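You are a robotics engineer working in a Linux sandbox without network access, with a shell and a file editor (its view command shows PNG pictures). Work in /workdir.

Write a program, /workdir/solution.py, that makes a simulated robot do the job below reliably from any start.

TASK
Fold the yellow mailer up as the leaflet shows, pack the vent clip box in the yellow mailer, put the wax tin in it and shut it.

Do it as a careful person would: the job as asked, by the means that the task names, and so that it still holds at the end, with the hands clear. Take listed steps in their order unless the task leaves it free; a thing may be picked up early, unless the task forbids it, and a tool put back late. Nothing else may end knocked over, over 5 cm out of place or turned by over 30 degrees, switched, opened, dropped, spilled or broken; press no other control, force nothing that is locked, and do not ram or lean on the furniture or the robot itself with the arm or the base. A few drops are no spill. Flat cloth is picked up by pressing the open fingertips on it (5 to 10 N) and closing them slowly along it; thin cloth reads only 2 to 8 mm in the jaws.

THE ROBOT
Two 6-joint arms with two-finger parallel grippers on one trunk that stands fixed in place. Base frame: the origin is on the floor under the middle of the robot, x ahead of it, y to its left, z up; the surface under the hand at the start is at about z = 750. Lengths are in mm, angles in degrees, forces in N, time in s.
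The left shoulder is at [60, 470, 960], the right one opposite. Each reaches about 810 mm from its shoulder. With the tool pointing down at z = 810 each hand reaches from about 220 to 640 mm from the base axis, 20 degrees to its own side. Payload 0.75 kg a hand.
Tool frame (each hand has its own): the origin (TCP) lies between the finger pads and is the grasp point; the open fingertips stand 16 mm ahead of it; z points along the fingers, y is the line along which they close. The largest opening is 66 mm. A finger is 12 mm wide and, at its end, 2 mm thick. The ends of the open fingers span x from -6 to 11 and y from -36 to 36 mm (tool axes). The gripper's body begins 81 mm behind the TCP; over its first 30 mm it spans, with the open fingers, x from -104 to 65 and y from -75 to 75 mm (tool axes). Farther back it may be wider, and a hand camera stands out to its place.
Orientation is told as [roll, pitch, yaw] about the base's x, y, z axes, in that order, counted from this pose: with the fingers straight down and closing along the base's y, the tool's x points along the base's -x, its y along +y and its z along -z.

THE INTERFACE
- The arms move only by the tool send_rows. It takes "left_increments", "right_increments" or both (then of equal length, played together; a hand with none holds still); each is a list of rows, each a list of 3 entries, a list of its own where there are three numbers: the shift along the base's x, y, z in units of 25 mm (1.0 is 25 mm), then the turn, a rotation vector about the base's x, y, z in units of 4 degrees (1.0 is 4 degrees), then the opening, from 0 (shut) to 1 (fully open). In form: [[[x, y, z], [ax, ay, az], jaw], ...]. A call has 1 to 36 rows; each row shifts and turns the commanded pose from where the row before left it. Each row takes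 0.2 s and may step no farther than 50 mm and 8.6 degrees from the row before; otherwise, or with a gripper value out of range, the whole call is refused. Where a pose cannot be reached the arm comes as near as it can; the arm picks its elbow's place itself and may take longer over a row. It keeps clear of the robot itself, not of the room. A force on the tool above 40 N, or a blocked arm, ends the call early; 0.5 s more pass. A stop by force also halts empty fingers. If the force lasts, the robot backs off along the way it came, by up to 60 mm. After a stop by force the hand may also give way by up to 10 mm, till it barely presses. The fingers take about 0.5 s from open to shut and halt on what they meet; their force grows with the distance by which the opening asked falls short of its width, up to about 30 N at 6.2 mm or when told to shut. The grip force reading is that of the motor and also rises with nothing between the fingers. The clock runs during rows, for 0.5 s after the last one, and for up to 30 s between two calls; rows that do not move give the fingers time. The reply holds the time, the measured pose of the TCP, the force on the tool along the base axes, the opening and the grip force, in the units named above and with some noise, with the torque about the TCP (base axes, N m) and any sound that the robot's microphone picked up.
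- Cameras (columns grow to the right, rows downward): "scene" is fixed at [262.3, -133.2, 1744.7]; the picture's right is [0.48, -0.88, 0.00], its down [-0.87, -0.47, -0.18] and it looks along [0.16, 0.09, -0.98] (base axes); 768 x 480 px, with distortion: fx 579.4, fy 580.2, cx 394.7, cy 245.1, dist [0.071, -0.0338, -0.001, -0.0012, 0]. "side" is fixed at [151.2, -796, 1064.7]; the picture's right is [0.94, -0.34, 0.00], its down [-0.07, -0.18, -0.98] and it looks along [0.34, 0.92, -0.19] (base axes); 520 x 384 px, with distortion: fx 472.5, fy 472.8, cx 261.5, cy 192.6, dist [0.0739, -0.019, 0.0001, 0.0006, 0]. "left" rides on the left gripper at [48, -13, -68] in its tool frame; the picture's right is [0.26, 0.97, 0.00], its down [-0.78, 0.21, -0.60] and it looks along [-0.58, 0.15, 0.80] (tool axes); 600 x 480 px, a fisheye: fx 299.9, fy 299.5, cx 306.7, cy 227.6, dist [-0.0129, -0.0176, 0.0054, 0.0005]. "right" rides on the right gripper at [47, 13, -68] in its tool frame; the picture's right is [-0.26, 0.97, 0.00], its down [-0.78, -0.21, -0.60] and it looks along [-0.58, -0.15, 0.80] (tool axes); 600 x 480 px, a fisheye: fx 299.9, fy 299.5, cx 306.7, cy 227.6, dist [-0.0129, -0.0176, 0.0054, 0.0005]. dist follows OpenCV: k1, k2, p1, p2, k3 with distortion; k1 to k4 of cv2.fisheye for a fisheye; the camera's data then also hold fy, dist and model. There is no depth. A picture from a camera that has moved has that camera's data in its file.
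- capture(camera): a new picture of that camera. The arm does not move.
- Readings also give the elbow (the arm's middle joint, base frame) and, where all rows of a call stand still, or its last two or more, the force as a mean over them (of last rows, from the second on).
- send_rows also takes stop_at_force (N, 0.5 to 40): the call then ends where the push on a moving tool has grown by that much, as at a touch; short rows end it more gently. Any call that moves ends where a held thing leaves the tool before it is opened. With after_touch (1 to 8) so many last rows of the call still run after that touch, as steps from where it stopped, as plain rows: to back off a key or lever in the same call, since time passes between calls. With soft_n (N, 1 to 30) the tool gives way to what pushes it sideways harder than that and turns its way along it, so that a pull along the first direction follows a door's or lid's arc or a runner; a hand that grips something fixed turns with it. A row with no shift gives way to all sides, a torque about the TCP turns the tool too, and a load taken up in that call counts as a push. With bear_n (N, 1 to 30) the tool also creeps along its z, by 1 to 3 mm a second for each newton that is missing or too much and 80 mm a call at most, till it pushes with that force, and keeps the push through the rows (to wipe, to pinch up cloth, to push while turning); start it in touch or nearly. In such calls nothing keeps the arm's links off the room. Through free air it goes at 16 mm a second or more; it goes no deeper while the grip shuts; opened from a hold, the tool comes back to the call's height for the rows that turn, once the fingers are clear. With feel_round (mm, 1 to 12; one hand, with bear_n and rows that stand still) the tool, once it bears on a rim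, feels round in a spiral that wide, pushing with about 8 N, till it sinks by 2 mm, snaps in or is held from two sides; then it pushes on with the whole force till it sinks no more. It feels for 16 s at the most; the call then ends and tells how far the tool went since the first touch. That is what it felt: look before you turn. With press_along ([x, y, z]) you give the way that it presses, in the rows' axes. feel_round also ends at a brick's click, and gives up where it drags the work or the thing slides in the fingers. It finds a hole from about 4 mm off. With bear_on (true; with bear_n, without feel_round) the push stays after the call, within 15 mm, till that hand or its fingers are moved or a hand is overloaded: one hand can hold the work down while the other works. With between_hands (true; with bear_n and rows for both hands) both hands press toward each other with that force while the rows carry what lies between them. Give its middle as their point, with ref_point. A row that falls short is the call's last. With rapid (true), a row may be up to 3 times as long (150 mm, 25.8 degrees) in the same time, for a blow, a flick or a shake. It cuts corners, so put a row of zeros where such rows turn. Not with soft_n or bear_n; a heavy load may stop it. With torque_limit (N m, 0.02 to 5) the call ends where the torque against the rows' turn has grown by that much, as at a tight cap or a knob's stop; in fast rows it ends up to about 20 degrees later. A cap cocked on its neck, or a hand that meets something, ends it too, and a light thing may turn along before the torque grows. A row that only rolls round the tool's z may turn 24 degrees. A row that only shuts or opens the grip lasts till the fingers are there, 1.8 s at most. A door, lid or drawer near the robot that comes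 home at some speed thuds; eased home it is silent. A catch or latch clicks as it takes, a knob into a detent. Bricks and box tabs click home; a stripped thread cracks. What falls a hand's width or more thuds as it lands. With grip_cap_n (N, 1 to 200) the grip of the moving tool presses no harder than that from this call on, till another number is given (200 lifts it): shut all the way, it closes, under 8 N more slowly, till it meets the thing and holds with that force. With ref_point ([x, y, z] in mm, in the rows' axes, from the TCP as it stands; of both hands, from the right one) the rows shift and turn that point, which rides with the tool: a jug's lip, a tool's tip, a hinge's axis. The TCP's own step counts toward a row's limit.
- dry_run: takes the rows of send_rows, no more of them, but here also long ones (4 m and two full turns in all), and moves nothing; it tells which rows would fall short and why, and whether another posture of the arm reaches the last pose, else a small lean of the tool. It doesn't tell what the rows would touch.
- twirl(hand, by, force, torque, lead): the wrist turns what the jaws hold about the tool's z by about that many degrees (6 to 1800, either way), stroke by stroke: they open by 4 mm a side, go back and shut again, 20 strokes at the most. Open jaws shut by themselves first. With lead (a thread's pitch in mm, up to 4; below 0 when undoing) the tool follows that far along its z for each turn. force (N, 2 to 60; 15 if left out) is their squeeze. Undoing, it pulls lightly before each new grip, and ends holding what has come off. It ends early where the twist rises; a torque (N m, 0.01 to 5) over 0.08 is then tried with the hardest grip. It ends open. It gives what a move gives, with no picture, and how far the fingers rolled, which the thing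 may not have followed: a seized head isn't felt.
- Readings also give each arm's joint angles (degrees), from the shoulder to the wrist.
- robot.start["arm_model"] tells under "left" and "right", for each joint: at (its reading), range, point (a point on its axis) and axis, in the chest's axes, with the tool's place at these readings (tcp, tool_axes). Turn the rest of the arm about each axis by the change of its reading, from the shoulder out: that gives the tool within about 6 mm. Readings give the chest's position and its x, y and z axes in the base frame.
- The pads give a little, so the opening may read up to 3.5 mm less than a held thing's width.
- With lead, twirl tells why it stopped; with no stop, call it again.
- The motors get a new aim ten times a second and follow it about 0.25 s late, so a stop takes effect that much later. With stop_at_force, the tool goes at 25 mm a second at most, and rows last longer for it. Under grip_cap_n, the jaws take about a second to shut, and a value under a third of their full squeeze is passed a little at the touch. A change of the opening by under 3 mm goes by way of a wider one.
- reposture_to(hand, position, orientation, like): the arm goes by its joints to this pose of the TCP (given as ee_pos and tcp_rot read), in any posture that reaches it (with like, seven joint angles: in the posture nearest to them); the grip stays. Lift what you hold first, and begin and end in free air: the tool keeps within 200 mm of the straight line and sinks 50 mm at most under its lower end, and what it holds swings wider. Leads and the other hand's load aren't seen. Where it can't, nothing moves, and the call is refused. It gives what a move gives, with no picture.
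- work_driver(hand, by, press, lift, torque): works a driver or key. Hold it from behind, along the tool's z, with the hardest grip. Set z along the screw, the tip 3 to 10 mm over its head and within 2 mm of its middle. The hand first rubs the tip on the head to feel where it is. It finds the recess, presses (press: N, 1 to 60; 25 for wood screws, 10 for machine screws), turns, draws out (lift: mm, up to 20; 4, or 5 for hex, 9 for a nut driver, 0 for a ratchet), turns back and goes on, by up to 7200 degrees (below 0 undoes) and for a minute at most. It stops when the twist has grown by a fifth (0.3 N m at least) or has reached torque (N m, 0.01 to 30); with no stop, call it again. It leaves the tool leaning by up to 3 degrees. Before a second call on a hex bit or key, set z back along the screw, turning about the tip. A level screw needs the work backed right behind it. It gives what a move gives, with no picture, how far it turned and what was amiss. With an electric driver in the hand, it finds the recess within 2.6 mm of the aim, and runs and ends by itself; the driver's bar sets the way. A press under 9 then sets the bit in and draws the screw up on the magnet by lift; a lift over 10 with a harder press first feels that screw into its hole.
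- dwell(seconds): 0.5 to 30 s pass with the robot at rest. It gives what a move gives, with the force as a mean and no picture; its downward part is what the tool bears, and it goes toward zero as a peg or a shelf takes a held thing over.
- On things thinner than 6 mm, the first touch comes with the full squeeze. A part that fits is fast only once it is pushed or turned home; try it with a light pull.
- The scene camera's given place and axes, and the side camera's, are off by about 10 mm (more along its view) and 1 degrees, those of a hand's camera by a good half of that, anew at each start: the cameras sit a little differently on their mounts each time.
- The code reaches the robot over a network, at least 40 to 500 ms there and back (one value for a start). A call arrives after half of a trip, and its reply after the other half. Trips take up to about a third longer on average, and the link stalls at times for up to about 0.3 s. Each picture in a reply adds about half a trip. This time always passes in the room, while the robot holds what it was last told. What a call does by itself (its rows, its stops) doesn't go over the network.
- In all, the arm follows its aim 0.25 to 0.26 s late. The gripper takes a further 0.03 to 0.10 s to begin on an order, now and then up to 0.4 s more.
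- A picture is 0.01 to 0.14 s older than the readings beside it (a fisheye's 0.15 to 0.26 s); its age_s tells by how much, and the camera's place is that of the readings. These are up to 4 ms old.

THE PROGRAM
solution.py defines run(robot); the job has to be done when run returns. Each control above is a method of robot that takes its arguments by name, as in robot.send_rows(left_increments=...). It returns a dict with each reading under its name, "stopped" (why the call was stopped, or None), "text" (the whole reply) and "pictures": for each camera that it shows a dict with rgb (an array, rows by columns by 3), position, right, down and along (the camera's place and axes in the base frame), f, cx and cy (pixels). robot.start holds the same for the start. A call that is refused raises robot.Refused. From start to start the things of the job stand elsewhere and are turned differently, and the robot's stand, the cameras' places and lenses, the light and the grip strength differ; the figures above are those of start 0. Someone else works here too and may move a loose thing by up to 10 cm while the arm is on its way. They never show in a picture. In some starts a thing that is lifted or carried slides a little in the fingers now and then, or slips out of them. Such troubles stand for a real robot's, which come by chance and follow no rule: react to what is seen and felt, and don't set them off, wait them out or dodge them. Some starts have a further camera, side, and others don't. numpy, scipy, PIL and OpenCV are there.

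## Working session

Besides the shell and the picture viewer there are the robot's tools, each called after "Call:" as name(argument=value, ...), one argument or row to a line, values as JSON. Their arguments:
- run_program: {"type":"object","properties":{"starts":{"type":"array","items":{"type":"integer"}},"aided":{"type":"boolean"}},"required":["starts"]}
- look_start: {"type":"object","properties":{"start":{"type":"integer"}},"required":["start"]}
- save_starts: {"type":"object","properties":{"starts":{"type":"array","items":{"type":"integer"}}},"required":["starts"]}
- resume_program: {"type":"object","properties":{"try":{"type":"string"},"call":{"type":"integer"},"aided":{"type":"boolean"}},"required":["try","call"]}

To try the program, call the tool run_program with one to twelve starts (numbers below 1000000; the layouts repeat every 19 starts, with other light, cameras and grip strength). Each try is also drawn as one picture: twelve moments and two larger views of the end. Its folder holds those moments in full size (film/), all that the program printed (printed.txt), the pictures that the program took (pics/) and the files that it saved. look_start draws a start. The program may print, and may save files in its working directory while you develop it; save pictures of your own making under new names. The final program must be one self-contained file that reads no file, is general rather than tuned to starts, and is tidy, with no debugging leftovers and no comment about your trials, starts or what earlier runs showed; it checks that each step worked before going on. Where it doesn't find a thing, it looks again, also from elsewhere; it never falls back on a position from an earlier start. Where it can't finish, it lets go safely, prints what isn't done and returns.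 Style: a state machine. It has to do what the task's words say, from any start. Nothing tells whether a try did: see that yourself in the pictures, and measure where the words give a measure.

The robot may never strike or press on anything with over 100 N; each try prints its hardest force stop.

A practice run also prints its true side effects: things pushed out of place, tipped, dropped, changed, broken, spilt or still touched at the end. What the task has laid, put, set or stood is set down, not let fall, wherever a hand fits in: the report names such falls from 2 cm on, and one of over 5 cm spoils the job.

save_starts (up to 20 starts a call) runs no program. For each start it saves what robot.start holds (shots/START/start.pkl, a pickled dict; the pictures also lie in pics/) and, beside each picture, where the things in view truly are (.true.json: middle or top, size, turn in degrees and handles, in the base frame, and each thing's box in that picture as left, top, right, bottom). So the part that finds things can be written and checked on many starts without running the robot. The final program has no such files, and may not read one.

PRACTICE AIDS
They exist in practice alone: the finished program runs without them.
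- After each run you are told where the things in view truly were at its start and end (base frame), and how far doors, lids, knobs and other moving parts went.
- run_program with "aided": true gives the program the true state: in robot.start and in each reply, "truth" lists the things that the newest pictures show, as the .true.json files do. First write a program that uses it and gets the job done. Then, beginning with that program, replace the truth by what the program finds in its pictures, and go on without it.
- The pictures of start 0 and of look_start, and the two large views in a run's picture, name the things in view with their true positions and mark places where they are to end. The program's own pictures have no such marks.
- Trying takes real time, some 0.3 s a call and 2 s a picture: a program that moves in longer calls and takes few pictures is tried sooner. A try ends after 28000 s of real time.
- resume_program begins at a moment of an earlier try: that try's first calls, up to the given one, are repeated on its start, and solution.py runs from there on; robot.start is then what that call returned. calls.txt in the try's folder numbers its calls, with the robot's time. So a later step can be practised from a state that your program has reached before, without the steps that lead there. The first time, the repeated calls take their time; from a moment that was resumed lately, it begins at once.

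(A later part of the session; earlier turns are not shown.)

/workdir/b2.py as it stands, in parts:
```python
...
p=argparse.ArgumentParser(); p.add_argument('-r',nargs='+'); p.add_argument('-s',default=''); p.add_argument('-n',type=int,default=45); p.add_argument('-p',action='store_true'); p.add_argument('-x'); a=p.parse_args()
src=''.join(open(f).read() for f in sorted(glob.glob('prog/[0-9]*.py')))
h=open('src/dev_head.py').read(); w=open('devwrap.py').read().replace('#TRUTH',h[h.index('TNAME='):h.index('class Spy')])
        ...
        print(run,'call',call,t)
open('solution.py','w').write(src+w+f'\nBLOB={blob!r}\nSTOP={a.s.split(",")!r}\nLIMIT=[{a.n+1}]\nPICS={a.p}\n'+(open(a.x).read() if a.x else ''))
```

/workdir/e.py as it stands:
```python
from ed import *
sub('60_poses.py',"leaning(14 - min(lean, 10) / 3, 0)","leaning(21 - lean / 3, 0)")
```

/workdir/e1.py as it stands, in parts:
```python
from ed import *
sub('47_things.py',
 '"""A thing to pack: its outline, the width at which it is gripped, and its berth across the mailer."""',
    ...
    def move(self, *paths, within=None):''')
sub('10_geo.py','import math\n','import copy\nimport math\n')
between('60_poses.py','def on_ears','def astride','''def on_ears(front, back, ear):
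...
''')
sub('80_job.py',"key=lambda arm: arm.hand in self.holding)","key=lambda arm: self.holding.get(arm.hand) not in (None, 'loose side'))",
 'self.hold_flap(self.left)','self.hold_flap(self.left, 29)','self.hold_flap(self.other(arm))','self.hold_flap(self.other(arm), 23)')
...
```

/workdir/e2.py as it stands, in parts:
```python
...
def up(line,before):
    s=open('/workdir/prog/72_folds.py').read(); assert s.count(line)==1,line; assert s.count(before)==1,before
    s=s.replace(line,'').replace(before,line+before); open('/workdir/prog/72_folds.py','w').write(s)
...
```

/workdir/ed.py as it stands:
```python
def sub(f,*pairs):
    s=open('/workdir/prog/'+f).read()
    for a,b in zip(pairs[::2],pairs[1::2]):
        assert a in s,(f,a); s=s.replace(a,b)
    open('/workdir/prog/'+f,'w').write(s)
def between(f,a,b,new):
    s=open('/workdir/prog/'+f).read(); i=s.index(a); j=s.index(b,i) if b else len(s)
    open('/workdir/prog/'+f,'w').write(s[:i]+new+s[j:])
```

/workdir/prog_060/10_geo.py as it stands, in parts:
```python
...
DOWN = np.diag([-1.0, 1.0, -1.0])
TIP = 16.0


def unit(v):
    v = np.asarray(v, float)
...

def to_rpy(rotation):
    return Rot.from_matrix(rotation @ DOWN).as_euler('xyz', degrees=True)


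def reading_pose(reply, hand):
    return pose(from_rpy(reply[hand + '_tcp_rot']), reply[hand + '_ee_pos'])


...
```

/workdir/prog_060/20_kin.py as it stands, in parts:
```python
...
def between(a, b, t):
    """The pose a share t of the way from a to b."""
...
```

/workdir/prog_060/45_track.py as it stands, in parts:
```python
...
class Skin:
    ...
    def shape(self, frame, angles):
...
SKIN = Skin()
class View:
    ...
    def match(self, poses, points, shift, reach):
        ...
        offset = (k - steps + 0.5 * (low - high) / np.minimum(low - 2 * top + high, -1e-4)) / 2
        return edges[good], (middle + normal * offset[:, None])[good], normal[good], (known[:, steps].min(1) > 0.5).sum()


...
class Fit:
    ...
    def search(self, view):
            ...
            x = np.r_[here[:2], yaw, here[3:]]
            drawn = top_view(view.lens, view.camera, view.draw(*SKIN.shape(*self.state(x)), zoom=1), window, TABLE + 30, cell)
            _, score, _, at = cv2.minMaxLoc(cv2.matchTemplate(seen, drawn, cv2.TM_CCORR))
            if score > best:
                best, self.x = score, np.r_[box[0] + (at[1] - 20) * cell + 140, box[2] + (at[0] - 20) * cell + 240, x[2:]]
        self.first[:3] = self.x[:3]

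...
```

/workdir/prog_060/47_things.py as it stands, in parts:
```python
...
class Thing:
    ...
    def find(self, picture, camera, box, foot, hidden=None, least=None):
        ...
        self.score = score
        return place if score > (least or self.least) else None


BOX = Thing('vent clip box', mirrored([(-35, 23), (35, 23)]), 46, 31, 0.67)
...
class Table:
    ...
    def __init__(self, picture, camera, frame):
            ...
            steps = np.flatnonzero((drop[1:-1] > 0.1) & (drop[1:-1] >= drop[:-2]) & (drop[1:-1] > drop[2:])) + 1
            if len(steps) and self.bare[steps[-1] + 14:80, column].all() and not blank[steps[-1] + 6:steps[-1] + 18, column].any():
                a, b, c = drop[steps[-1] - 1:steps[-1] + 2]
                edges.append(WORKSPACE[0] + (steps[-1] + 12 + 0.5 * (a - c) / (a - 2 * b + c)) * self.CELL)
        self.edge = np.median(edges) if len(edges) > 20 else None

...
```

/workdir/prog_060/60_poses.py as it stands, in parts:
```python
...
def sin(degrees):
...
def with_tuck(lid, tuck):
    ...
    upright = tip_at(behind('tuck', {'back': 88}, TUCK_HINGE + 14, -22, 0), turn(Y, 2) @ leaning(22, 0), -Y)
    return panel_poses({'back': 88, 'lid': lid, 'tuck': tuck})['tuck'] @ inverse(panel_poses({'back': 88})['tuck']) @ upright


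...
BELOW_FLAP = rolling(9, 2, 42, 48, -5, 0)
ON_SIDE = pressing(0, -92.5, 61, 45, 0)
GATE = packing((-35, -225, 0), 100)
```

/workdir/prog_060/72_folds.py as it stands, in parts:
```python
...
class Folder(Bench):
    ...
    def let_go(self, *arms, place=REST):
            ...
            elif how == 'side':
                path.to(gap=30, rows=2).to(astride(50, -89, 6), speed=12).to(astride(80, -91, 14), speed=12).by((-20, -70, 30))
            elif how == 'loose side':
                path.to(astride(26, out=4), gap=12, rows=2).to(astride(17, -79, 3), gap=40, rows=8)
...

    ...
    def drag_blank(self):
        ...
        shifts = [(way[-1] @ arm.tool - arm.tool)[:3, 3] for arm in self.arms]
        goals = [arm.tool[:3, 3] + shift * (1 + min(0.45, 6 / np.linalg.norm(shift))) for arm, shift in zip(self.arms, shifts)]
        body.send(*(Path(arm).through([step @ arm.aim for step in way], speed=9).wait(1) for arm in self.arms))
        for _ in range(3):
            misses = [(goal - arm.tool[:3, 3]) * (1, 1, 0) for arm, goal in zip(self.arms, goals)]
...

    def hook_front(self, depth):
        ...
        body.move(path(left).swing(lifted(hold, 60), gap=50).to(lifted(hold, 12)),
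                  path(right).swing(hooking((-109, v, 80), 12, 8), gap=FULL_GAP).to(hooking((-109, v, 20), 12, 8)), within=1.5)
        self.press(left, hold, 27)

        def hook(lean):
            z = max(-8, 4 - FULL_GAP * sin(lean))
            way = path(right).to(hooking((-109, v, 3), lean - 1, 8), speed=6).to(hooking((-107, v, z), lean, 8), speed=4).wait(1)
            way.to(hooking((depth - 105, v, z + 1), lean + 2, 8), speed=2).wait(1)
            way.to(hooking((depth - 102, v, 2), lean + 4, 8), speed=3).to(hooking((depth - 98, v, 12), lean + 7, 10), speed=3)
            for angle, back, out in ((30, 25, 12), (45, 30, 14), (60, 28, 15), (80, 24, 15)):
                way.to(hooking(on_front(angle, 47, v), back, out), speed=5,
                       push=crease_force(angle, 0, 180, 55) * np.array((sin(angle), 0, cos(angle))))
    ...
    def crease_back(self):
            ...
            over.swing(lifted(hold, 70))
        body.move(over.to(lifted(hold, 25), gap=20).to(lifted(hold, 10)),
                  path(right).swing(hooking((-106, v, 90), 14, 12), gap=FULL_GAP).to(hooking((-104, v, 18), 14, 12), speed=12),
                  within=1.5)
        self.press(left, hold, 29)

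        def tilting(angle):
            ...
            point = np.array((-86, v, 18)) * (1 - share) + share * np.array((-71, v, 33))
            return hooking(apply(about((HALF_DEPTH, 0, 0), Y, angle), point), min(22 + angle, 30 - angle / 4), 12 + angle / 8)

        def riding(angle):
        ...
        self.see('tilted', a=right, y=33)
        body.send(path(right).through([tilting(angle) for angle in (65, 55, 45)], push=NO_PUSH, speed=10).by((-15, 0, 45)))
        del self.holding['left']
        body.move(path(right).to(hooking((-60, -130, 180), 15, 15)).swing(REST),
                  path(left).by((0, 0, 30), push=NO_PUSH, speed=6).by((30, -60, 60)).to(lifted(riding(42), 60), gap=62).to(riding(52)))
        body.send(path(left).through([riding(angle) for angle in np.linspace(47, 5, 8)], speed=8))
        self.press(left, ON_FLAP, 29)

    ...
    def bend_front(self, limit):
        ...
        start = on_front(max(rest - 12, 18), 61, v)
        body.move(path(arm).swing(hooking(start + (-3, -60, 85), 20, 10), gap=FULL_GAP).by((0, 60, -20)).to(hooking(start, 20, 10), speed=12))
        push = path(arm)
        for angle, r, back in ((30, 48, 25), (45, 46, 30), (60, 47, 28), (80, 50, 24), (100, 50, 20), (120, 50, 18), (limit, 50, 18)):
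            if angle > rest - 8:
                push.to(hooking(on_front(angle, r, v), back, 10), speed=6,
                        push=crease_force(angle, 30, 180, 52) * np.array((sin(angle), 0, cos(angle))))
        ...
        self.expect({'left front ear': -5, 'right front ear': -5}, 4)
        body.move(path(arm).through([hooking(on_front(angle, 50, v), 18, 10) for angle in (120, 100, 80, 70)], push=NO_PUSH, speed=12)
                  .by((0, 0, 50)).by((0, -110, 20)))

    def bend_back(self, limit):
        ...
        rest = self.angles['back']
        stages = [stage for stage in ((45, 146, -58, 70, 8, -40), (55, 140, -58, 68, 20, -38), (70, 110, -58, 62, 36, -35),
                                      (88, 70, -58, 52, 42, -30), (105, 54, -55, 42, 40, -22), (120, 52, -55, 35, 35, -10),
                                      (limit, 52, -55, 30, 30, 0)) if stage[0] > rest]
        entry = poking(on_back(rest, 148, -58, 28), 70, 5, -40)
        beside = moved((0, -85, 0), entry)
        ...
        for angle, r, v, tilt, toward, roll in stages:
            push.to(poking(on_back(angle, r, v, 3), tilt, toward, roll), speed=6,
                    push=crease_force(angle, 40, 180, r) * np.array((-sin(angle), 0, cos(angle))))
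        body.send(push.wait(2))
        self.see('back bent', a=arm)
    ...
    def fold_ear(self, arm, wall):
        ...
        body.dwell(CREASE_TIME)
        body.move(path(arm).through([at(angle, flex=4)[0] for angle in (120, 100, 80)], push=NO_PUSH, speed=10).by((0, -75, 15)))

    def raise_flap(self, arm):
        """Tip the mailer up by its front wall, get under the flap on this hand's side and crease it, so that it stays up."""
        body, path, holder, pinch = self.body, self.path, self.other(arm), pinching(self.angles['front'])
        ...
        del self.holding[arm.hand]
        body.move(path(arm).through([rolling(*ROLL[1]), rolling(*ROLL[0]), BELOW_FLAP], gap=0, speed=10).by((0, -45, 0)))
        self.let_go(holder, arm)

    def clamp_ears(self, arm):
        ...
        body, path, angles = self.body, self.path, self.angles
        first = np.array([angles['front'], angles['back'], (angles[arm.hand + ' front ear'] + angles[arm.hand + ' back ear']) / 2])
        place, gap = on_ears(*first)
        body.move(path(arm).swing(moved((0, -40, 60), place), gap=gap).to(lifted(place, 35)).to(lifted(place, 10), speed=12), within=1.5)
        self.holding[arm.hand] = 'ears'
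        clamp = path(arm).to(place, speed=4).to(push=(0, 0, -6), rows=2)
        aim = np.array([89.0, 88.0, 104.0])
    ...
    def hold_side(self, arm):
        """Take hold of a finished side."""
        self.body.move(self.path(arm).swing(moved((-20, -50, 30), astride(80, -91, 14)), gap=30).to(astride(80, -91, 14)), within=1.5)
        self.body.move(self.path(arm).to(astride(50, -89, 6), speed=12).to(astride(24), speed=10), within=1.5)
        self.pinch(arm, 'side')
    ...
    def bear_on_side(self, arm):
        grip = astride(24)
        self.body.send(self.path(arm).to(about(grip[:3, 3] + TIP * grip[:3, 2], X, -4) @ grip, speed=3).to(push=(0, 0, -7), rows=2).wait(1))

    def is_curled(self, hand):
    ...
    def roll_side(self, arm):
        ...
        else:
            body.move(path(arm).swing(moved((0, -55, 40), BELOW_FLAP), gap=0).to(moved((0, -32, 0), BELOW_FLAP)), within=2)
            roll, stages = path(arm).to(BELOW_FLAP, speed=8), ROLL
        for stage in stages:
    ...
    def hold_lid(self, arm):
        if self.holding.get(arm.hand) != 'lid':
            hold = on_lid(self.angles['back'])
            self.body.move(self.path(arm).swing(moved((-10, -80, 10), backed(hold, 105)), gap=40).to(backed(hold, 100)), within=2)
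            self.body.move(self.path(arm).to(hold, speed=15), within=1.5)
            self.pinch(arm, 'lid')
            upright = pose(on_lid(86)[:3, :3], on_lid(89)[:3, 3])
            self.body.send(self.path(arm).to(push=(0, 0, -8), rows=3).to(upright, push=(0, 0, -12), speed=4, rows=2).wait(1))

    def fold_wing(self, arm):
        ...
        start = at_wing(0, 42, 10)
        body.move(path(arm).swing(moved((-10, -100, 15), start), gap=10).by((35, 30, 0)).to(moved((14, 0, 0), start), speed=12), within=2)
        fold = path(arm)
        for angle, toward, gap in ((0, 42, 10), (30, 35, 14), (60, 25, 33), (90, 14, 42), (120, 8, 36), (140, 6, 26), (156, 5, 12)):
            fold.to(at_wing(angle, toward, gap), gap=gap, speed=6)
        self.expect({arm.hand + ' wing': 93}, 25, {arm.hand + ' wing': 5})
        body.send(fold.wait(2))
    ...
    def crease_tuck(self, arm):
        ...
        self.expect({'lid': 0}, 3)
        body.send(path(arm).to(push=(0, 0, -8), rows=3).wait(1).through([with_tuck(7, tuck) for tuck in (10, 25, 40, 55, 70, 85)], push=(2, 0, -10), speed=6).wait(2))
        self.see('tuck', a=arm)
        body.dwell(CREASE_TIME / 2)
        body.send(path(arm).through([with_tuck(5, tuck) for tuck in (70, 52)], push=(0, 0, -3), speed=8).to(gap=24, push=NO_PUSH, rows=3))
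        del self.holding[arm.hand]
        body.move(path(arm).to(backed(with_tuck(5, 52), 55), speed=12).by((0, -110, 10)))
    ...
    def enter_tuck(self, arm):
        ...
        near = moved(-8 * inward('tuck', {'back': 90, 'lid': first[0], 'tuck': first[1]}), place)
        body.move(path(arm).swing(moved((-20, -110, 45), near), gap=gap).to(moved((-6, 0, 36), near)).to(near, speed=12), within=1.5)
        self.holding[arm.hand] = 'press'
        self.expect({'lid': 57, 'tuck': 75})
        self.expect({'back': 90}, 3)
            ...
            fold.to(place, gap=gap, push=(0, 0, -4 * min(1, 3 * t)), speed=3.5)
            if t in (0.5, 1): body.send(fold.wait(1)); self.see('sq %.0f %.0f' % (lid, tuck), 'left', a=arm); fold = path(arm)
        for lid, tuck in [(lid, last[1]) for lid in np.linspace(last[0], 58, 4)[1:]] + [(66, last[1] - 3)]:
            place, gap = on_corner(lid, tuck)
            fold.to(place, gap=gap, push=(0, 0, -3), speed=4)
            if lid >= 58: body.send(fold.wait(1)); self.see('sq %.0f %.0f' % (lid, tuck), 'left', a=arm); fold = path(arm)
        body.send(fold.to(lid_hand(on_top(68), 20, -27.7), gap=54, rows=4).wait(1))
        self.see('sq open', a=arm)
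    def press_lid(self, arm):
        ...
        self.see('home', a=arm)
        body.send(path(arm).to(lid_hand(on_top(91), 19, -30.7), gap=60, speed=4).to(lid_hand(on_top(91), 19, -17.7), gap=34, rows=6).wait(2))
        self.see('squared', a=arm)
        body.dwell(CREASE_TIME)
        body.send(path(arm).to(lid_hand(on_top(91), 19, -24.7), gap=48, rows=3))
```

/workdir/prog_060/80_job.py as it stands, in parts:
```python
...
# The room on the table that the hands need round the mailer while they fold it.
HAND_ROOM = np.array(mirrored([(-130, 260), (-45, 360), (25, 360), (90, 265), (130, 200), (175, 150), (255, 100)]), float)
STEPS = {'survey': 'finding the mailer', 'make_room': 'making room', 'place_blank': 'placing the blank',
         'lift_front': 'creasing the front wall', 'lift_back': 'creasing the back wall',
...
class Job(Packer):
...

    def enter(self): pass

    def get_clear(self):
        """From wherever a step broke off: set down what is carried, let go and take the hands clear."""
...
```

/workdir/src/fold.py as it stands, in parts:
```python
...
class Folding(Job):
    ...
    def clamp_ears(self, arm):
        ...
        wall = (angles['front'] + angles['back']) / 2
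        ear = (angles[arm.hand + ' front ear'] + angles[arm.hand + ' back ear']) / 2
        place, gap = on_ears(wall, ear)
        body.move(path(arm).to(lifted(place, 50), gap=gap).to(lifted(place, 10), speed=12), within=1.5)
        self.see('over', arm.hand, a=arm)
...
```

```bash
cd /workdir && cat > w1.py <<'EOF'
from ed import *
sub('45_track.py',
"""        return edges[good], (middle + normal * offset[:, None])[good], normal[good], (known[:, steps].min(1) > 0.5).sum()
""","""        in_sight = (known[:, steps].min(1) > 0.5).sum()
        return edges[good], (middle + normal * offset[:, None])[good], normal[good], in_sight
""",
"""            drawn = top_view(view.lens, view.camera, view.draw(*SKIN.shape(*self.state(x)), zoom=1), window, TABLE + 30, cell)
""","""            drawn = view.draw(*SKIN.shape(*self.state(x)), zoom=1)
            drawn = top_view(view.lens, view.camera, drawn, window, TABLE + 30, cell)
""",
"""                best, self.x = score, np.r_[box[0] + (at[1] - 20) * cell + 140, box[2] + (at[0] - 20) * cell + 240, x[2:]]
""","""                best = score
                self.x = np.r_[box[0] + (at[1] - 20) * cell + 140, box[2] + (at[0] - 20) * cell + 240, x[2:]]
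""")
sub('47_things.py',
"""            if len(steps) and self.bare[steps[-1] + 14:80, column].all() and not blank[steps[-1] + 6:steps[-1] + 18, column].any():
                a, b, c = drop[steps[-1] - 1:steps[-1] + 2]
                edges.append(WORKSPACE[0] + (steps[-1] + 12 + 0.5 * (a - c) / (a - 2 * b + c)) * self.CELL)
""","""            k = steps[-1] if len(steps) else None
            if k and self.bare[k + 14:80, column].all() and not blank[k + 6:k + 18, column].any():
                a, b, c = drop[k - 1:k + 2]
                edges.append(WORKSPACE[0] + (k + 12 + 0.5 * (a - c) / (a - 2 * b + c)) * self.CELL)
""")
sub('60_poses.py',
"""    return panel_poses({'back': 88, 'lid': lid, 'tuck': tuck})['tuck'] @ inverse(panel_poses({'back': 88})['tuck']) @ upright
""","""    before, after = panel_poses({'back': 88}), panel_poses({'back': 88, 'lid': lid, 'tuck': tuck})
    return after['tuck'] @ inverse(before['tuck']) @ upright
""")
sub('72_folds.py',
"""                path.to(gap=30, rows=2).to(astride(50, -89, 6), speed=12).to(astride(80, -91, 14), speed=12).by((-20, -70, 30))
""","""                path.to(gap=30, rows=2).to(astride(50, -89, 6), speed=12).to(ABOVE_SIDE, speed=12).by((-20, -70, 30))
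""",
"""        goals = [arm.tool[:3, 3] + shift * (1 + min(0.45, 6 / np.linalg.norm(shift))) for arm, shift in zip(self.arms, shifts)]
""","""        goals = [arm.tool[:3, 3] + shift * (1 + min(0.45, 6 / np.linalg.norm(shift)))
                 for arm, shift in zip(self.arms, shifts)]
""",
"""                  path(right).swing(hooking((-109, v, 80), 12, 8), gap=FULL_GAP).to(hooking((-109, v, 20), 12, 8)), within=1.5)
""","""                  path(right).swing(hooking((-109, v, 80), 12, 8), gap=FULL_GAP).by((0, 0, -60)), within=1.5)
""",
"""            way = path(right).to(hooking((-109, v, 3), lean - 1, 8), speed=6).to(hooking((-107, v, z), lean, 8), speed=4).wait(1)
""","""            way = path(right).to(hooking((-109, v, 3), lean - 1, 8), speed=6)
            way.to(hooking((-107, v, z), lean, 8), speed=4).wait(1)
""",
"""            way.to(hooking((depth - 102, v, 2), lean + 4, 8), speed=3).to(hooking((depth - 98, v, 12), lean + 7, 10), speed=3)
""","""            way.to(hooking((depth - 102, v, 2), lean + 4, 8), speed=3)
            way.to(hooking((depth - 98, v, 12), lean + 7, 10), speed=3)
""",
"""        body.move(over.to(lifted(hold, 25), gap=20).to(lifted(hold, 10)),
                  path(right).swing(hooking((-106, v, 90), 14, 12), gap=FULL_GAP).to(hooking((-104, v, 18), 14, 12), speed=12),
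                  within=1.5)
""","""        down = path(right).swing(hooking((-106, v, 90), 14, 12), gap=FULL_GAP).by((2, 0, -72), speed=12)
        body.move(over.to(lifted(hold, 25), gap=20).to(lifted(hold, 10)), down, within=1.5)
""",
"""            return hooking(apply(about((HALF_DEPTH, 0, 0), Y, angle), point), min(22 + angle, 30 - angle / 4), 12 + angle / 8)
""","""            point = apply(about((HALF_DEPTH, 0, 0), Y, angle), point)
            return hooking(point, min(22 + angle, 30 - angle / 4), 12 + angle / 8)
""",
"""        body.send(path(right).through([tilting(angle) for angle in (65, 55, 45)], push=NO_PUSH, speed=10).by((-15, 0, 45)))
""","""        body.send(path(right).through(map(tilting, (65, 55, 45)), push=NO_PUSH, speed=10).by((-15, 0, 45)))
""",
"""        body.move(path(right).to(hooking((-60, -130, 180), 15, 15)).swing(REST),
                  path(left).by((0, 0, 30), push=NO_PUSH, speed=6).by((30, -60, 60)).to(lifted(riding(42), 60), gap=62).to(riding(52)))
        body.send(path(left).through([riding(angle) for angle in np.linspace(47, 5, 8)], speed=8))
""","""        over = path(left).by((0, 0, 30), push=NO_PUSH, speed=6).by((30, -60, 60))
        body.move(path(right).to(hooking((-60, -130, 180), 15, 15)).swing(REST),
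                  over.to(lifted(riding(42), 60), gap=62).to(riding(52)))
        body.send(path(left).through(map(riding, np.linspace(47, 5, 8)), speed=8))
""",
"""        body.move(path(arm).swing(hooking(start + (-3, -60, 85), 20, 10), gap=FULL_GAP).by((0, 60, -20)).to(hooking(start, 20, 10), speed=12))
""","""        body.move(path(arm).swing(hooking(start + (-3, -60, 85), 20, 10), gap=FULL_GAP).by((0, 60, -20))
                  .to(hooking(start, 20, 10), speed=12))
""",
"""        for angle, r, back in ((30, 48, 25), (45, 46, 30), (60, 47, 28), (80, 50, 24), (100, 50, 20), (120, 50, 18), (limit, 50, 18)):
""","""        for angle, r, back in ((30, 48, 25), (45, 46, 30), (60, 47, 28), (80, 50, 24), (100, 50, 20), (120, 50, 18),
                               (limit, 50, 18)):
""",
"""        body.move(path(arm).through([hooking(on_front(angle, 50, v), 18, 10) for angle in (120, 100, 80, 70)], push=NO_PUSH, speed=12)
                  .by((0, 0, 50)).by((0, -110, 20)))
""","""        release = [hooking(on_front(angle, 50, v), 18, 10) for angle in (120, 100, 80, 70)]
        body.move(path(arm).through(release, push=NO_PUSH, speed=12).by((0, 0, 50)).by((0, -110, 20)))
""",
"""        stages = [stage for stage in ((45, 146, -58, 70, 8, -40), (55, 140, -58, 68, 20, -38), (70, 110, -58, 62, 36, -35),
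                                      (88, 70, -58, 52, 42, -30), (105, 54, -55, 42, 40, -22), (120, 52, -55, 35, 35, -10),
                                      (limit, 52, -55, 30, 30, 0)) if stage[0] > rest]
""","""        stages = ((45, 146, -58, 70, 8, -40), (55, 140, -58, 68, 20, -38), (70, 110, -58, 62, 36, -35),
                  (88, 70, -58, 52, 42, -30), (105, 54, -55, 42, 40, -22), (120, 52, -55, 35, 35, -10),
                  (limit, 52, -55, 30, 30, 0))
""",
"""            push.to(poking(on_back(angle, r, v, 3), tilt, toward, roll), speed=6,
                    push=crease_force(angle, 40, 180, r) * np.array((-sin(angle), 0, cos(angle))))
""","""            if angle > rest:
                push.to(poking(on_back(angle, r, v, 3), tilt, toward, roll), speed=6,
                        push=crease_force(angle, 40, 180, r) * np.array((-sin(angle), 0, cos(angle))))
""",
"""        body.move(path(arm).through([at(angle, flex=4)[0] for angle in (120, 100, 80)], push=NO_PUSH, speed=10).by((0, -75, 15)))
""","""        release = [at(angle, flex=4)[0] for angle in (120, 100, 80)]
        body.move(path(arm).through(release, push=NO_PUSH, speed=10).by((0, -75, 15)))
""",
'''"""Tip the mailer up by its front wall, get under the flap on this hand's side and crease it, so that it stays up."""''',
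'''"""Tip the mailer up by its front wall, get under this hand's flap and crease it, so that it stays up."""''',
"""        body.move(path(arm).through([rolling(*ROLL[1]), rolling(*ROLL[0]), BELOW_FLAP], gap=0, speed=10).by((0, -45, 0)))
""","""        release = [rolling(*ROLL[1]), rolling(*ROLL[0]), BELOW_FLAP]
        body.move(path(arm).through(release, gap=0, speed=10).by((0, -45, 0)))
""",
"""        first = np.array([angles['front'], angles['back'], (angles[arm.hand + ' front ear'] + angles[arm.hand + ' back ear']) / 2])
""","""        ear = (angles[arm.hand + ' front ear'] + angles[arm.hand + ' back ear']) / 2
        first = np.array([angles['front'], angles['back'], ear])
""",
"""        body.move(path(arm).swing(moved((0, -40, 60), place), gap=gap).to(lifted(place, 35)).to(lifted(place, 10), speed=12), within=1.5)
""","""        body.move(path(arm).swing(moved((0, -40, 60), place), gap=gap).to(lifted(place, 35))
                  .to(lifted(place, 10), speed=12), within=1.5)
""",
"""        self.body.move(self.path(arm).swing(moved((-20, -50, 30), astride(80, -91, 14)), gap=30).to(astride(80, -91, 14)), within=1.5)
""","""        self.body.move(self.path(arm).swing(moved((-20, -50, 30), ABOVE_SIDE), gap=30).to(ABOVE_SIDE), within=1.5)
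""",
"""        self.body.send(self.path(arm).to(about(grip[:3, 3] + TIP * grip[:3, 2], X, -4) @ grip, speed=3).to(push=(0, 0, -7), rows=2).wait(1))
""","""        rolled = about(apply(grip, (0, 0, TIP)), X, -4) @ grip
        self.body.send(self.path(arm).to(rolled, speed=3).to(push=(0, 0, -7), rows=2).wait(1))
""",
"""            body.move(path(arm).swing(moved((0, -55, 40), BELOW_FLAP), gap=0).to(moved((0, -32, 0), BELOW_FLAP)), within=2)
""","""            body.move(path(arm).swing(moved((0, -55, 40), BELOW_FLAP), gap=0).by((0, 23, -40)), within=2)
""",
"""            hold = on_lid(self.angles['back'])
            self.body.move(self.path(arm).swing(moved((-10, -80, 10), backed(hold, 105)), gap=40).to(backed(hold, 100)), within=2)
            self.body.move(self.path(arm).to(hold, speed=15), within=1.5)
""","""            body, path, hold = self.body, self.path, on_lid(self.angles['back'])
            body.move(path(arm).swing(moved((-10, -80, 10), backed(hold, 105)), gap=40).to(backed(hold, 100)), within=2)
            body.move(path(arm).to(hold, speed=15), within=1.5)
""",
"""            self.body.send(self.path(arm).to(push=(0, 0, -8), rows=3).to(upright, push=(0, 0, -12), speed=4, rows=2).wait(1))
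""","""            body.send(path(arm).to(push=(0, 0, -8), rows=3).to(upright, push=(0, 0, -12), speed=4, rows=2).wait(1))
""",
"""        body.move(path(arm).swing(moved((-10, -100, 15), start), gap=10).by((35, 30, 0)).to(moved((14, 0, 0), start), speed=12), within=2)
""","""        body.move(path(arm).swing(moved((-10, -100, 15), start), gap=10).by((35, 30, 0))
                  .to(moved((14, 0, 0), start), speed=12), within=2)
""",
"""        for angle, toward, gap in ((0, 42, 10), (30, 35, 14), (60, 25, 33), (90, 14, 42), (120, 8, 36), (140, 6, 26), (156, 5, 12)):
""","""        for angle, toward, gap in ((0, 42, 10), (30, 35, 14), (60, 25, 33), (90, 14, 42), (120, 8, 36), (140, 6, 26),
                                   (156, 5, 12)):
""",
"""        body.send(path(arm).to(push=(0, 0, -8), rows=3).wait(1).through([with_tuck(7, tuck) for tuck in (10, 25, 40, 55, 70, 85)], push=(2, 0, -10), speed=6).wait(2))
""","""        bend = [with_tuck(7, tuck) for tuck in (10, 25, 40, 55, 70, 85)]
        body.send(path(arm).to(push=(0, 0, -8), rows=3).wait(1).through(bend, push=(2, 0, -10), speed=6).wait(2))
""",
"""        body.send(path(arm).through([with_tuck(5, tuck) for tuck in (70, 52)], push=(0, 0, -3), speed=8).to(gap=24, push=NO_PUSH, rows=3))
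""","""        release = [with_tuck(5, tuck) for tuck in (70, 52)]
        body.send(path(arm).through(release, push=(0, 0, -3), speed=8).to(gap=24, push=NO_PUSH, rows=3))
""",
"""        body.move(path(arm).swing(moved((-20, -110, 45), near), gap=gap).to(moved((-6, 0, 36), near)).to(near, speed=12), within=1.5)
""","""        body.move(path(arm).swing(moved((-20, -110, 45), near), gap=gap).to(moved((-6, 0, 36), near))
                  .to(near, speed=12), within=1.5)
""",
"""            if t in (0.5, 1): body.send(fold.wait(1)); self.see('sq %.0f %.0f' % (lid, tuck), 'left', a=arm); fold = path(arm)
""","""        fold.wait(3)
""",
"""            fold.to(place, gap=gap, push=(0, 0, -3), speed=4)
            if lid >= 58: body.send(fold.wait(1)); self.see('sq %.0f %.0f' % (lid, tuck), 'left', a=arm); fold = path(arm)
""","""            fold.to(place, gap=gap, push=(0, 0, -3), speed=4).wait(3 if lid >= 58 else 0)
""",
"""        body.send(path(arm).to(lid_hand(on_top(91), 19, -30.7), gap=60, speed=4).to(lid_hand(on_top(91), 19, -17.7), gap=34, rows=6).wait(2))
""","""        body.send(path(arm).to(lid_hand(on_top(91), 19, -30.7), gap=60, speed=4)
                  .to(lid_hand(on_top(91), 19, -17.7), gap=34, rows=6).wait(2))
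""")
sub('60_poses.py',"ON_SIDE = ","ABOVE_SIDE = astride(80, -91, 14)\nON_SIDE = ")
sub('80_job.py',
"""HAND_ROOM = np.array(mirrored([(-130, 260), (-45, 360), (25, 360), (90, 265), (130, 200), (175, 150), (255, 100)]), float)
""","""HAND_ROOM = np.array(mirrored([(-130, 260), (-45, 360), (25, 360), (90, 265), (130, 200), (175, 150), (255, 100)]))
""")
EOF
python3 w1.py && grep -n '.\{121,\}' prog/*.py | cut -c1-200
cat > final.py <<'EOF'
# builds the tidy solution.py from prog/
import glob,re,ast,sys
src=open('head.txt').read()+''.join(open(f).read() for f in sorted(glob.glob('prog/[0-9]*.py')))
src=re.sub(r'\n    def note\(self, \*words\): pass\n.*?def see\(self, \*a, \*\*k\): pass\n','',src,flags=re.S)
src=src.replace('    def enter(self): pass\n\n','')
src=re.sub(r'^ +self\.(see|note|seen|spotted|enter)\(.*\)\n','',src,flags=re.M)
src=re.sub(r'^ +self\.score = score\n','',src,flags=re.M)
src=src.replace("        return place\n\n    def find(self, thing)","        return place\n\n    def find(self, thing)")
src=re.sub(r"        place = (thing\.find\(picture, arm\.camera.*\))\n        return place\n",r"        return \1\n",src)
ast.parse(src)
assert not re.search(r'\.(see|note|seen|spotted|enter)\(',src)
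for n,l in enumerate(src.split('\n'),1):
    if len(l)>120 or l!=l.rstrip(): print('line',n,l)
# unused names
tree=ast.parse(src); defs=[n.name for n in ast.walk(tree) if isinstance(n,(ast.FunctionDef,ast.ClassDef))]
defs+=[t.id for n in tree.body if isinstance(n,ast.Assign) for tt in n.targets for t in ast.walk(tt) if isinstance(t,ast.Name)]
defs+=[(a.asname or a.name) for n in tree.body if isinstance(n,(ast.Import,ast.ImportFrom)) for a in n.names]
for d in set(defs):
    if len(re.findall(r'\b%s\b'%d,src))<2: print('unused',d)
import collections
print('dupes',[k for k,v in collections.Counter(n.name for n in tree.body if isinstance(n,(ast.FunctionDef,ast.ClassDef))).items() if v>1])
open(sys.argv[1] if len(sys.argv)>1 else 'solution.py','w').write(src); print(src.count('\n'),'lines')
EOF
cat > head.txt <<'EOF'
"""Fold a flat mailer up, pack the vent clip box and the wax tin in it, and shut it.

The program first measures its arms and cameras against the flat blank. From then on it follows the mailer as a
set of hinged panels, fitted to the pictures after every step. Job, at the end of the file, is the state machine.
Lengths are in mm, angles in degrees and forces in N.
"""
EOF
python3 final.py && python3 -c "import solution" && grep -n '^# ---' solution.py
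```

```text
unused to_rpy
dupes []
2116 lines
211:# ---------------------------------------------------------------- the mailer as hinged panels
289:# ---------------------------------------------------------------- the flat blank and the fingers in pictures
494:# ---------------------------------------------------------------- following the mailer as it is folded
694:# ---------------------------------------------------------------- the table and the two things to pack
792:# ---------------------------------------------------------------- moving the arms
998:# ---------------------------------------------------------------- tool poses in the mailer's frame
1188:# ---------------------------------------------------------------- knowing where things are
1321:# ---------------------------------------------------------------- the folding moves
1731:# ---------------------------------------------------------------- carrying the two things
1866:# ---------------------------------------------------------------- the job as a state machine
```

```bash
cd /workdir && grep -l to_rpy *.py src/*.py | head; python3 - <<'EOF'
from ed import *
between('10_geo.py','def to_rpy','def reading_pose','')
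sub('10_geo.py',"TIP = 16.0\n\n\n","TIP = 16.0      # how far the fingertips stand ahead of the TCP\n\n\n# ---------------------------------------------------------------- geometry and cameras\n\n")
s=open('prog/20_kin.py').read()
print(repr(s[:60]))
open('prog/20_kin.py','w').write('\n\n# ---------------------------------------------------------------- the arms\' kinematics\n\n'+s.lstrip('\n'))
EOF
python3 final.py && python3 fake.py y 2>&1 | tail -30; python3 final.py
```

```text
solution.py
src/geo.py
'\n\ndef arm_frames(hand, q):\n    """Points and axes of the six'
dupes []
2116 lines
Traceback (most recent call last):
  File "/workdir/fake.py", line 49, in <module>
    y=float(sys.argv[1]); j=FJ((370,y,0),(555,y+215,-10),(555,y-215,0)); j.run(); print('t',j.body.t,'looks',j.looks,'calls',len(REC))
ValueError: could not convert string to float: 'y'
dupes []
2116 lines
```

```bash
cd /workdir && cat fake.py; python3 b2.py; python3 fake.py 0 2>&1 | tail -30; python3 final.py
```

```text
# fake.py x y [x y ...]: play the job with a perfect robot, check joints and clearances
exec(open('pg.py').read())
np.set_printoptions(precision=0,suppress=True)
class FR:
    class Refused(Exception): pass
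    start=pickle.load(open('shots/14/start.pkl','rb'))
REC=[]
class FB(Body):
    def send(self,*paths,free=False):
        n=max(len(p.steps) for p in paths); job=self.job
        rec=dict(label=job.state+'/'+[f.function for f in inspect.stack() if f.function not in('send','move','carry')][0],free=free,frame=job.frame,angles=dict(job.angles),q={h:a.q for h,a in self.arms.items()},steps={h:[(a.aim,a.gap)]*n for h,a in self.arms.items()},moving=[p.arm.hand for p in paths])
        for p in paths:
            p.wait(n-len(p.steps)); a=p.arm; rec['steps'][a.hand]=[x[:2] for x in p.steps]
            for r in a.rows(p.steps,False):
                if np.linalg.norm(r[0])>1.95 or np.linalg.norm(r[1])>2.1: print('BIG ROW',rec['label'],np.linalg.norm(r[0]),np.linalg.norm(r[1]))
            a.q=a.goal.copy(); a.width=max(a.gap,9 if "seat" in rec["label"] else 2) if not job.carried else job.carried[0].width
        REC.append(rec); self.t+=n*.2+.8*math.ceil(n/36)
    def dwell(self,s): self.t+=s
    def reaches(self,p): return True
import inspect
class FJ(Job):
    def __init__(s,blank,box,tin):
        super().__init__(FR); s.body.__class__=FB; s.body.job=s; s.body.t=0; s.frame=flat_pose(*blank); s.home=flat_pose(350,np.clip(blank[1],-25,30),0); s.where={BOX:np.array(box,float),TIN:np.array(tin,float)}; s.state='place_blank'; s.looks=0; s.park()
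    def enter(s): print(s.state,end=" ")
    def look(s): s.looks+=1; s.body.t+=1.5
    def seat_tabs(s,arm): s.body.heard='click'*(s.tries[s.state]>1+(s.state=="left_side")); arm.width=9; return Job.seat_tabs(s,arm)
    def find(s,t): return s.where[t]
    def spot(s,t,arm,near,*a,**k): return np.r_[near[:2],s.where[t][2]] if not s.is_inside(np.r_[near[:2],0]) else np.r_[apply(s.frame,(3,t.berth,0))[:2],0]
def report(REC,near=6,low=None):
    for rec in REC:
        for h in rec['moving']:
            st=rec['steps'][h]; oh=[x for x in HANDS if x!=h][0]; worst={}; q=rec['q'][h]; q5=999; bad=''; reach=0
            for k,(T,g) in enumerate(st):
                q,txt=joints(h,T,q); q5=min(q5,abs(q[4])); reach=max(reach,np.linalg.norm(T[:3,3]-199.7*T[:3,2]-(60,470*SIDE[h],960)))
                if '!!' in txt: bad=txt
                if k%2 and k<len(st)-1 or k and np.allclose(T,st[k-1][0]): continue
                if low is not None: low.append((rec['label'],np.concatenate([apply(inverse(rec['frame'])@T,x[2]) for x in hulls(h,g).values()])))
                oT,og=rec['steps'][oh][k]
                for d,p,t in gclear(h,T,g,rec['frame'],rec['angles'],(oh,oT,og) if np.linalg.norm(oT[:3,3]-T[:3,3])<300 else None,near+10):
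                    card=not t.startswith(('table','stand','other'))
                    if d>near and not t.startswith('other'): continue
                    if not rec['free'] and (card or p in('f+','f-') and t=='table'): continue
                    if card and p in('f+','f-') and k<3: continue
                    key=(p,t.split('[')[0])
                    if d<worst.get(key,(99,))[0]: worst[key]=(d,k)
            o=['%s-%s %.0f@%d/%d'%(*a,d,k,len(st)) for a,(d,k) in sorted(worst.items(),key=lambda x:x[1])[:3]]
            if o or bad or q5<14 or reach>592: print('  %s %s:'%(rec['label'],h[0]),'; '.join(o),bad,'q5=%.0f'%q5 if q5<14 else '','reach %.0f'%reach if reach>592 else '')
if __name__=='__main__':
    y=float(sys.argv[1]); j=FJ((370,y,0),(555,y+215,-10),(555,y-215,0)); j.run(); print('t',j.body.t,'looks',j.looks,'calls',len(REC))
    low=[]; report(REC,low=low); pickle.dump(low,open('low.pkl','wb'))
  left_ears/fold_ear l: rail-left wing -7@0/11; f+-left back ear -3@4/11; f--left back ear -2@4/11   
  left_side/let_go r: f+-table 2@0/8; f--table 2@0/8   
  left_side/raise_flap r: f+-front -2@4/7; f--front 0@4/7   
  left_side/raise_flap l: f--left inner -3@6/14; f+-left inner 0@4/14   
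  left_side/let_go l: f+-left inner -10@10/32; f+-left top -5@24/32; f+-left outer -4@24/32   
  left_side/let_go r: f+-right front ear -1@4/14; f--right back ear -1@4/14; rail-right wing 5@0/14   
  left_side/let_go l: f-b-front 4@0/15; d405-tuck 5@0/15   
  left_side/let_go r: f+-right front ear -1@4/15; f--right back ear -1@4/15; rail-right wing 5@0/15   
  right_side/get_under_flap l: f--left top -7@4/6; f--left outer -5@4/6; f--left front ear -5@4/6   
  right_side/get_under_flap r: f+-right inner 4@4/6; f--right inner 4@4/6   
  right_side/seat_tabs r: rail-other rail 11@8/11   
  right_side/seat_tabs r: rail-other rail 11@0/7   
  right_side/seat_tabs r: rail-other rail 11@8/11   
  right_side/seat_tabs r: rail-other rail 11@0/7   
  right_side/seat_tabs r: rail-other rail 11@8/11   
  right_side/seat_tabs r: rail-other rail 11@0/7   
  right_side/let_go r: f--right inner -10@8/32; f--right top -5@24/32; f--right outer -4@24/32   
  right_side/seat_tabs r: rail-other rail 11@8/11   
  right_side/let_go l: rail-other rail 10@0/15   
  right_side/let_go r: f+b-front 6@0/15; rail-other rail 11@0/15   
  pack_box/set_down l: f+-front 6@6/8; f--front 6@6/8   
  pack_tin/set_down r: f+-front 6@6/8; f--front 6@6/8   
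  right_wing/fold_wing r: f+-right wing 0@20/22; f--right wing 5@20/22   
  right_wing/fold_wing r: f--lid 2@4/10; f--right wing 3@4/10; f+-right wing 4@4/10   
  right_wing/let_go l: f+b-tuck -10@0/16; f+-tuck -6@6/16; f+-lid -3@4/16   
  left_wing/fold_wing l: f--left wing 0@20/22; f+-left wing 5@20/22   
  left_wing/fold_wing l: f+-lid 2@4/10; f+-left wing 3@4/10; f--left wing 4@4/10   
  fold_tuck/crease_tuck r: f--tuck -11@6/10; f-b-tuck -10@0/10; f--lid 1@4/10   
  shut_lid/hold_box l: f+-left wing 5@6/8   
  shut_lid/enter_tuck r: f+-tuck 6@20/22   
dupes []
2116 lines
```

Call:
run_program(
  starts=[114,115,116,118,122,123,125,128,129,131,132],
  aided=false,
)

```text
start 114: the program ran to its end; ended at 828 s after 350 calls; force stops 0; side effects: none; picture: runs/061_start114/film.png
truly, at the start (base frame, mm): yellow mailer middle [361.0, 2.0, 751.0], turned -79.0 degrees; vent clip box middle [459.0, 228.0, 758.0], turned -75.0 degrees; yellow mailer inside top [365.0, 2.0, 753.0], turned -79.0 degrees; wax tin middle [540.0, -219.0, 758.0], turned 13.0 degrees; yellow mailer left outer wall middle [338.0, 122.0, 751.0], turned to -0.0 degrees (shut 90.0, open 0.0); green cloth middle [308.0, -516.0, 769.0]; yellow mailer left wall top middle [332.0, 155.0, 751.0], turned to -0.0 degrees (shut 90.0, open 0.0); yellow mailer left inner wall middle [326.0, 186.0, 751.0], turned to -0.0 degrees (shut 90.0, open 0.0); yellow mailer left front ear middle [267.0, 96.0, 751.0], turned to -0.0 degrees (shut 90.0, open 0.0); yellow mailer left back ear middle [413.0, 124.0, 751.0], turned to 0.0 degrees (shut 90.0, open 0.0); pink cloth middle [461.0, -538.0, 764.0]; yellow mailer front wall middle [287.0, -13.0, 751.0], turned to 0.0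 degrees (shut 90.0, open 0.0); yellow mailer back wall middle [436.0, 16.0, 751.0], turned to -0.0 degrees (shut 90.0, open 0.0); yellow mailer left lid wing middle [489.0, 131.0, 751.0], turned to 0.0 degrees (shut 90.0, open 0.0); yellow mailer lid middle [509.0, 30.0, 751.0], turned to -0.0 degrees (shut 90.0, open 0.0); pivot cap middle [315.0, 365.0, 756.0], turned -90.0 degrees
truly, at the end (base frame, mm): yellow mailer middle [319.0, -2.0, 751.0], turned -96.0 degrees; vent clip box middle [325.0, 34.0, 761.0], turned -4.0 degrees; yellow mailer inside top [323.0, -2.0, 753.0], turned -96.0 degrees; wax tin middle [324.0, -30.0, 761.0], turned -3.0 degrees; pivot cap middle [315.0, 365.0, 756.0], turned -90.0 degrees; spoiler middle [315.0, 450.0, 758.0], turned -90.0 degrees; pivot cap middle [380.0, 465.0, 756.0], turned -90.0 degrees; green cloth middle [308.0, -516.0, 769.0]; yellow mailer right wall top middle [309.0, -91.0, 811.0], turned to 79.5 degrees (shut 90.0, open 0.0); yellow mailer left wall top middle [328.0, 88.0, 811.0], turned to 79.8 degrees (shut 90.0, open 0.0); yellow mailer right outer wall middle [309.0, -95.0, 781.0], turned to 89.6 degrees (shut 90.0, open 0.0); orange cloth middle [497.0, 390.0, 757.0]; yellow mailer right inner wall middle [309.0, -87.0, 783.0], turned to 99.6 degrees (shut 90.0, open 0.0); yellow mailer right back ear middle [336.0, -94.0, 780.0], turned to 89.4 degrees (shut 90.0, open 0.0); yellow mailer right lid wing middle [314.0, -82.0, 787.0], turned to 94.4 degrees (shut 90.0, open 0.0); yellow mailer right front ear middle [282.0, -88.0, 780.0], turned to 89.4 degrees (shut 90.0, open 0.0)
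truly, parts that move: yellow mailer left outer wall turns from 90 (shut) to 0 (open) degrees: -0 at the start, -0.2 to 90.8 on the way, 89.6 at the end; yellow mailer left wall top turns from 90 (shut) to 0 (open) degrees: -0 at the start, -1.4 to 85.6 on the way, 79.8 at the end; yellow mailer left inner wall turns from 90 (shut) to 0 (open) degrees: -0 at the start, -0 to 106 on the way, 99.4 at the end; yellow mailer left front ear turns from 90 (shut) to 0 (open) degrees: -0 at the start, -14 to 149.6 on the way, 89.4 at the end; yellow mailer left back ear turns from 90 (shut) to 0 (open) degrees: 0 at the start, -6.3 to 146 on the way, 89.4 at the end; yellow mailer front wall turns from 90 (shut) to 0 (open) degrees: 0 at the start, 0 to 143.2 on the way, 89.2 at the end; yellow mailer back wall turns from 90 (shut) to 0 (open) degrees: -0 at the start, -0 to 138.9 on the way, 91.3 at the end; yellow mailer left lid wing turns from 90 (shut) to 0 (open) degrees: 0 at the start, 0 to 162.9 on the way, 95.9 at the end
The mailer is folded, packed and shut.

start 115: the program ran to its end; ended at 838 s after 344 calls; force stops 0; side effects: none; picture: runs/061_start115/film.png
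truly, at the start (base frame, mm): yellow mailer middle [353.0, 0.0, 751.0], turned -69.0 degrees; vent clip box middle [478.0, 285.0, 758.0], turned -34.0 degrees; yellow mailer inside top [357.0, 1.0, 753.0], turned -69.0 degrees; wax tin middle [531.0, -134.0, 758.0], turned -68.0 degrees; yellow mailer right front ear middle [322.0, -130.0, 751.0], turned to -0.0 degrees (shut 90.0, open 0.0); yellow mailer right outer wall middle [396.0, -115.0, 751.0], turned to -0.0 degrees (shut 90.0, open 0.0); yellow mailer right wall top middle [408.0, -146.0, 751.0], turned to -0.0 degrees (shut 90.0, open 0.0); yellow mailer front wall middle [282.0, -27.0, 751.0], turned to 0.0 degrees (shut 90.0, open 0.0); yellow mailer right inner wall middle [419.0, -176.0, 751.0], turned to -0.0 degrees (shut 90.0, open 0.0); yellow mailer right back ear middle [461.0, -77.0, 751.0], turned to 0.0 degrees (shut 90.0, open 0.0); yellow mailer back wall middle [424.0, 26.0, 751.0], turned to -0.0 degrees (shut 90.0, open 0.0); yellow mailer left front ear middle [245.0, 76.0, 751.0], turned to -0.0 degrees (shut 90.0, open 0.0); yellow mailer right lid wing middle [530.0, -44.0, 751.0], turned to 0.0 degrees (shut 90.0, open 0.0); yellow mailer left back ear middle [384.0, 129.0, 751.0], turned to 0.0 degrees (shut 90.0, open 0.0); yellow mailer left inner wall middle [287.0, 175.0, 751.0], turned to -0.0 degrees (shut 90.0, open 0.0); yellow mailer left wall top middle [298.0, 146.0, 751.0], turned to -0.0 degrees (shut 90.0, open 0.0)
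truly, at the end (base frame, mm): yellow mailer middle [348.0, -5.0, 751.0], turned -93.0 degrees; vent clip box middle [357.0, 30.0, 761.0], turned -5.0 degrees; yellow mailer inside top [352.0, -6.0, 753.0], turned -93.0 degrees; wax tin middle [351.0, -35.0, 761.0], turned -84.0 degrees; pivot cap middle [315.0, 415.0, 756.0], turned -90.0 degrees; green cloth middle [308.0, -466.0, 769.0]; spoiler middle [315.0, 500.0, 758.0], turned -90.0 degrees; yellow mailer right wall top middle [344.0, -96.0, 811.0], turned to 82.9 degrees (shut 90.0, open 0.0); yellow mailer left wall top middle [352.0, 85.0, 811.0], turned to 88.0 degrees (shut 90.0, open 0.0); pivot cap middle [380.0, 515.0, 756.0], turned -90.0 degrees; pink cloth middle [461.0, -488.0, 764.0]; yellow mailer right outer wall middle [344.0, -99.0, 781.0], turned to 89.5 degrees (shut 90.0, open 0.0); yellow mailer right front ear middle [317.0, -94.0, 780.0], turned to 89.4 degrees (shut 90.0, open 0.0); yellow mailer right inner wall middle [344.0, -92.0, 783.0], turned to 96.3 degrees (shut 90.0, open 0.0); yellow mailer right lid wing middle [348.0, -86.0, 787.0], turned to 95.1 degrees (shut 90.0, open 0.0); yellow mailer left front ear middle [325.0, 86.0, 780.0], turned to 89.4 degrees (shut 90.0, open 0.0)
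truly, parts that move: yellow mailer right front ear turns from 90 (shut) to 0 (open) degrees: -0 at the start, -14.8 to 146.3 on the way, 89.4 at the end; yellow mailer right outer wall turns from 90 (shut) to 0 (open) degrees: -0 at the start, -0 to 90.4 on the way, 89.5 at the end; yellow mailer right wall top turns from 90 (shut) to 0 (open) degrees: -0 at the start, -0.7 to 98.6 on the way, 82.9 at the end; yellow mailer front wall turns from 90 (shut) to 0 (open) degrees: 0 at the start, 0 to 143.6 on the way, 89.2 at the end; yellow mailer right inner wall turns from 90 (shut) to 0 (open) degrees: -0 at the start, -0 to 108.7 on the way, 96.3 at the end; yellow mailer right back ear turns from 90 (shut) to 0 (open) degrees: 0 at the start, -5.7 to 144.3 on the way, 89.4 at the end; yellow mailer back wall turns from 90 (shut) to 0 (open) degrees: -0 at the start, -0 to 138.5 on the way, 86.7 at the end; yellow mailer left front ear turns from 90 (shut) to 0 (open) degrees: -0 at the start, -14.8 to 154.9 on the way, 89.4 at the end
While making room: the wax tin is not in the fingers.
The mailer is folded, packed and shut.

start 116: the program ran to its end; ended at 808 s after 352 calls; force stops 0; side effects: none; picture: runs/061_start116/film.png
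truly, at the start (base frame, mm): yellow mailer middle [349.0, 65.0, 751.0], turned -106.0 degrees; vent clip box middle [538.0, 235.0, 758.0], turned 8.0 degrees; yellow mailer inside top [353.0, 64.0, 753.0], turned -106.0 degrees; wax tin middle [555.0, -213.0, 758.0], turned -40.0 degrees; yellow mailer left outer wall middle [382.0, 183.0, 751.0], turned to -0.0 degrees (shut 90.0, open 0.0); yellow mailer left wall top middle [391.0, 215.0, 751.0], turned to -0.0 degrees (shut 90.0, open 0.0); yellow mailer left inner wall middle [400.0, 245.0, 751.0], turned to -0.0 degrees (shut 90.0, open 0.0); yellow mailer left front ear middle [307.0, 191.0, 751.0], turned to -0.0 degrees (shut 90.0, open 0.0); yellow mailer left back ear middle [451.0, 150.0, 751.0], turned to 0.0 degrees (shut 90.0, open 0.0); yellow mailer front wall middle [276.0, 85.0, 751.0], turned to 0.0 degrees (shut 90.0, open 0.0); yellow mailer back wall middle [422.0, 44.0, 751.0], turned to -0.0 degrees (shut 90.0, open 0.0); yellow mailer left lid wing middle [521.0, 123.0, 751.0], turned to 0.0 degrees (shut 90.0, open 0.0); yellow mailer lid middle [494.0, 24.0, 751.0], turned to -0.0 degrees (shut 90.0, open 0.0); green cloth middle [308.0, -416.0, 769.0]; pink cloth middle [461.0, -438.0, 764.0]; yellow mailer right front ear middle [247.0, -21.0, 751.0], turned to -0.0 degrees (shut 90.0, open 0.0)
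truly, at the end (base frame, mm): yellow mailer middle [335.0, 32.0, 751.0], turned -95.0 degrees; vent clip box middle [344.0, 67.0, 761.0], turned -9.0 degrees; yellow mailer inside top [339.0, 31.0, 753.0], turned -95.0 degrees; wax tin middle [338.0, 3.0, 761.0], turned -55.0 degrees; green cloth middle [308.0, -416.0, 769.0]; pivot cap middle [315.0, 465.0, 756.0], turned -90.0 degrees; yellow mailer left wall top middle [343.0, 121.0, 811.0], turned to 86.4 degrees (shut 90.0, open 0.0); yellow mailer left front ear middle [316.0, 124.0, 780.0], turned to 89.4 degrees (shut 90.0, open 0.0); yellow mailer left outer wall middle [343.0, 125.0, 781.0], turned to 89.5 degrees (shut 90.0, open 0.0); yellow mailer left inner wall middle [343.0, 118.0, 782.0], turned to 92.9 degrees (shut 90.0, open 0.0); pink cloth middle [461.0, -438.0, 764.0]; yellow mailer left lid wing middle [344.0, 111.0, 787.0], turned to 94.9 degrees (shut 90.0, open 0.0); yellow mailer left back ear middle [369.0, 119.0, 779.0], turned to 89.4 degrees (shut 90.0, open 0.0); spoiler middle [315.0, 550.0, 758.0], turned -90.0 degrees; yellow mailer right wall top middle [327.0, -58.0, 811.0], turned to 81.7 degrees (shut 90.0, open 0.0); pivot cap middle [380.0, 565.0, 756.0], turned -90.0 degrees
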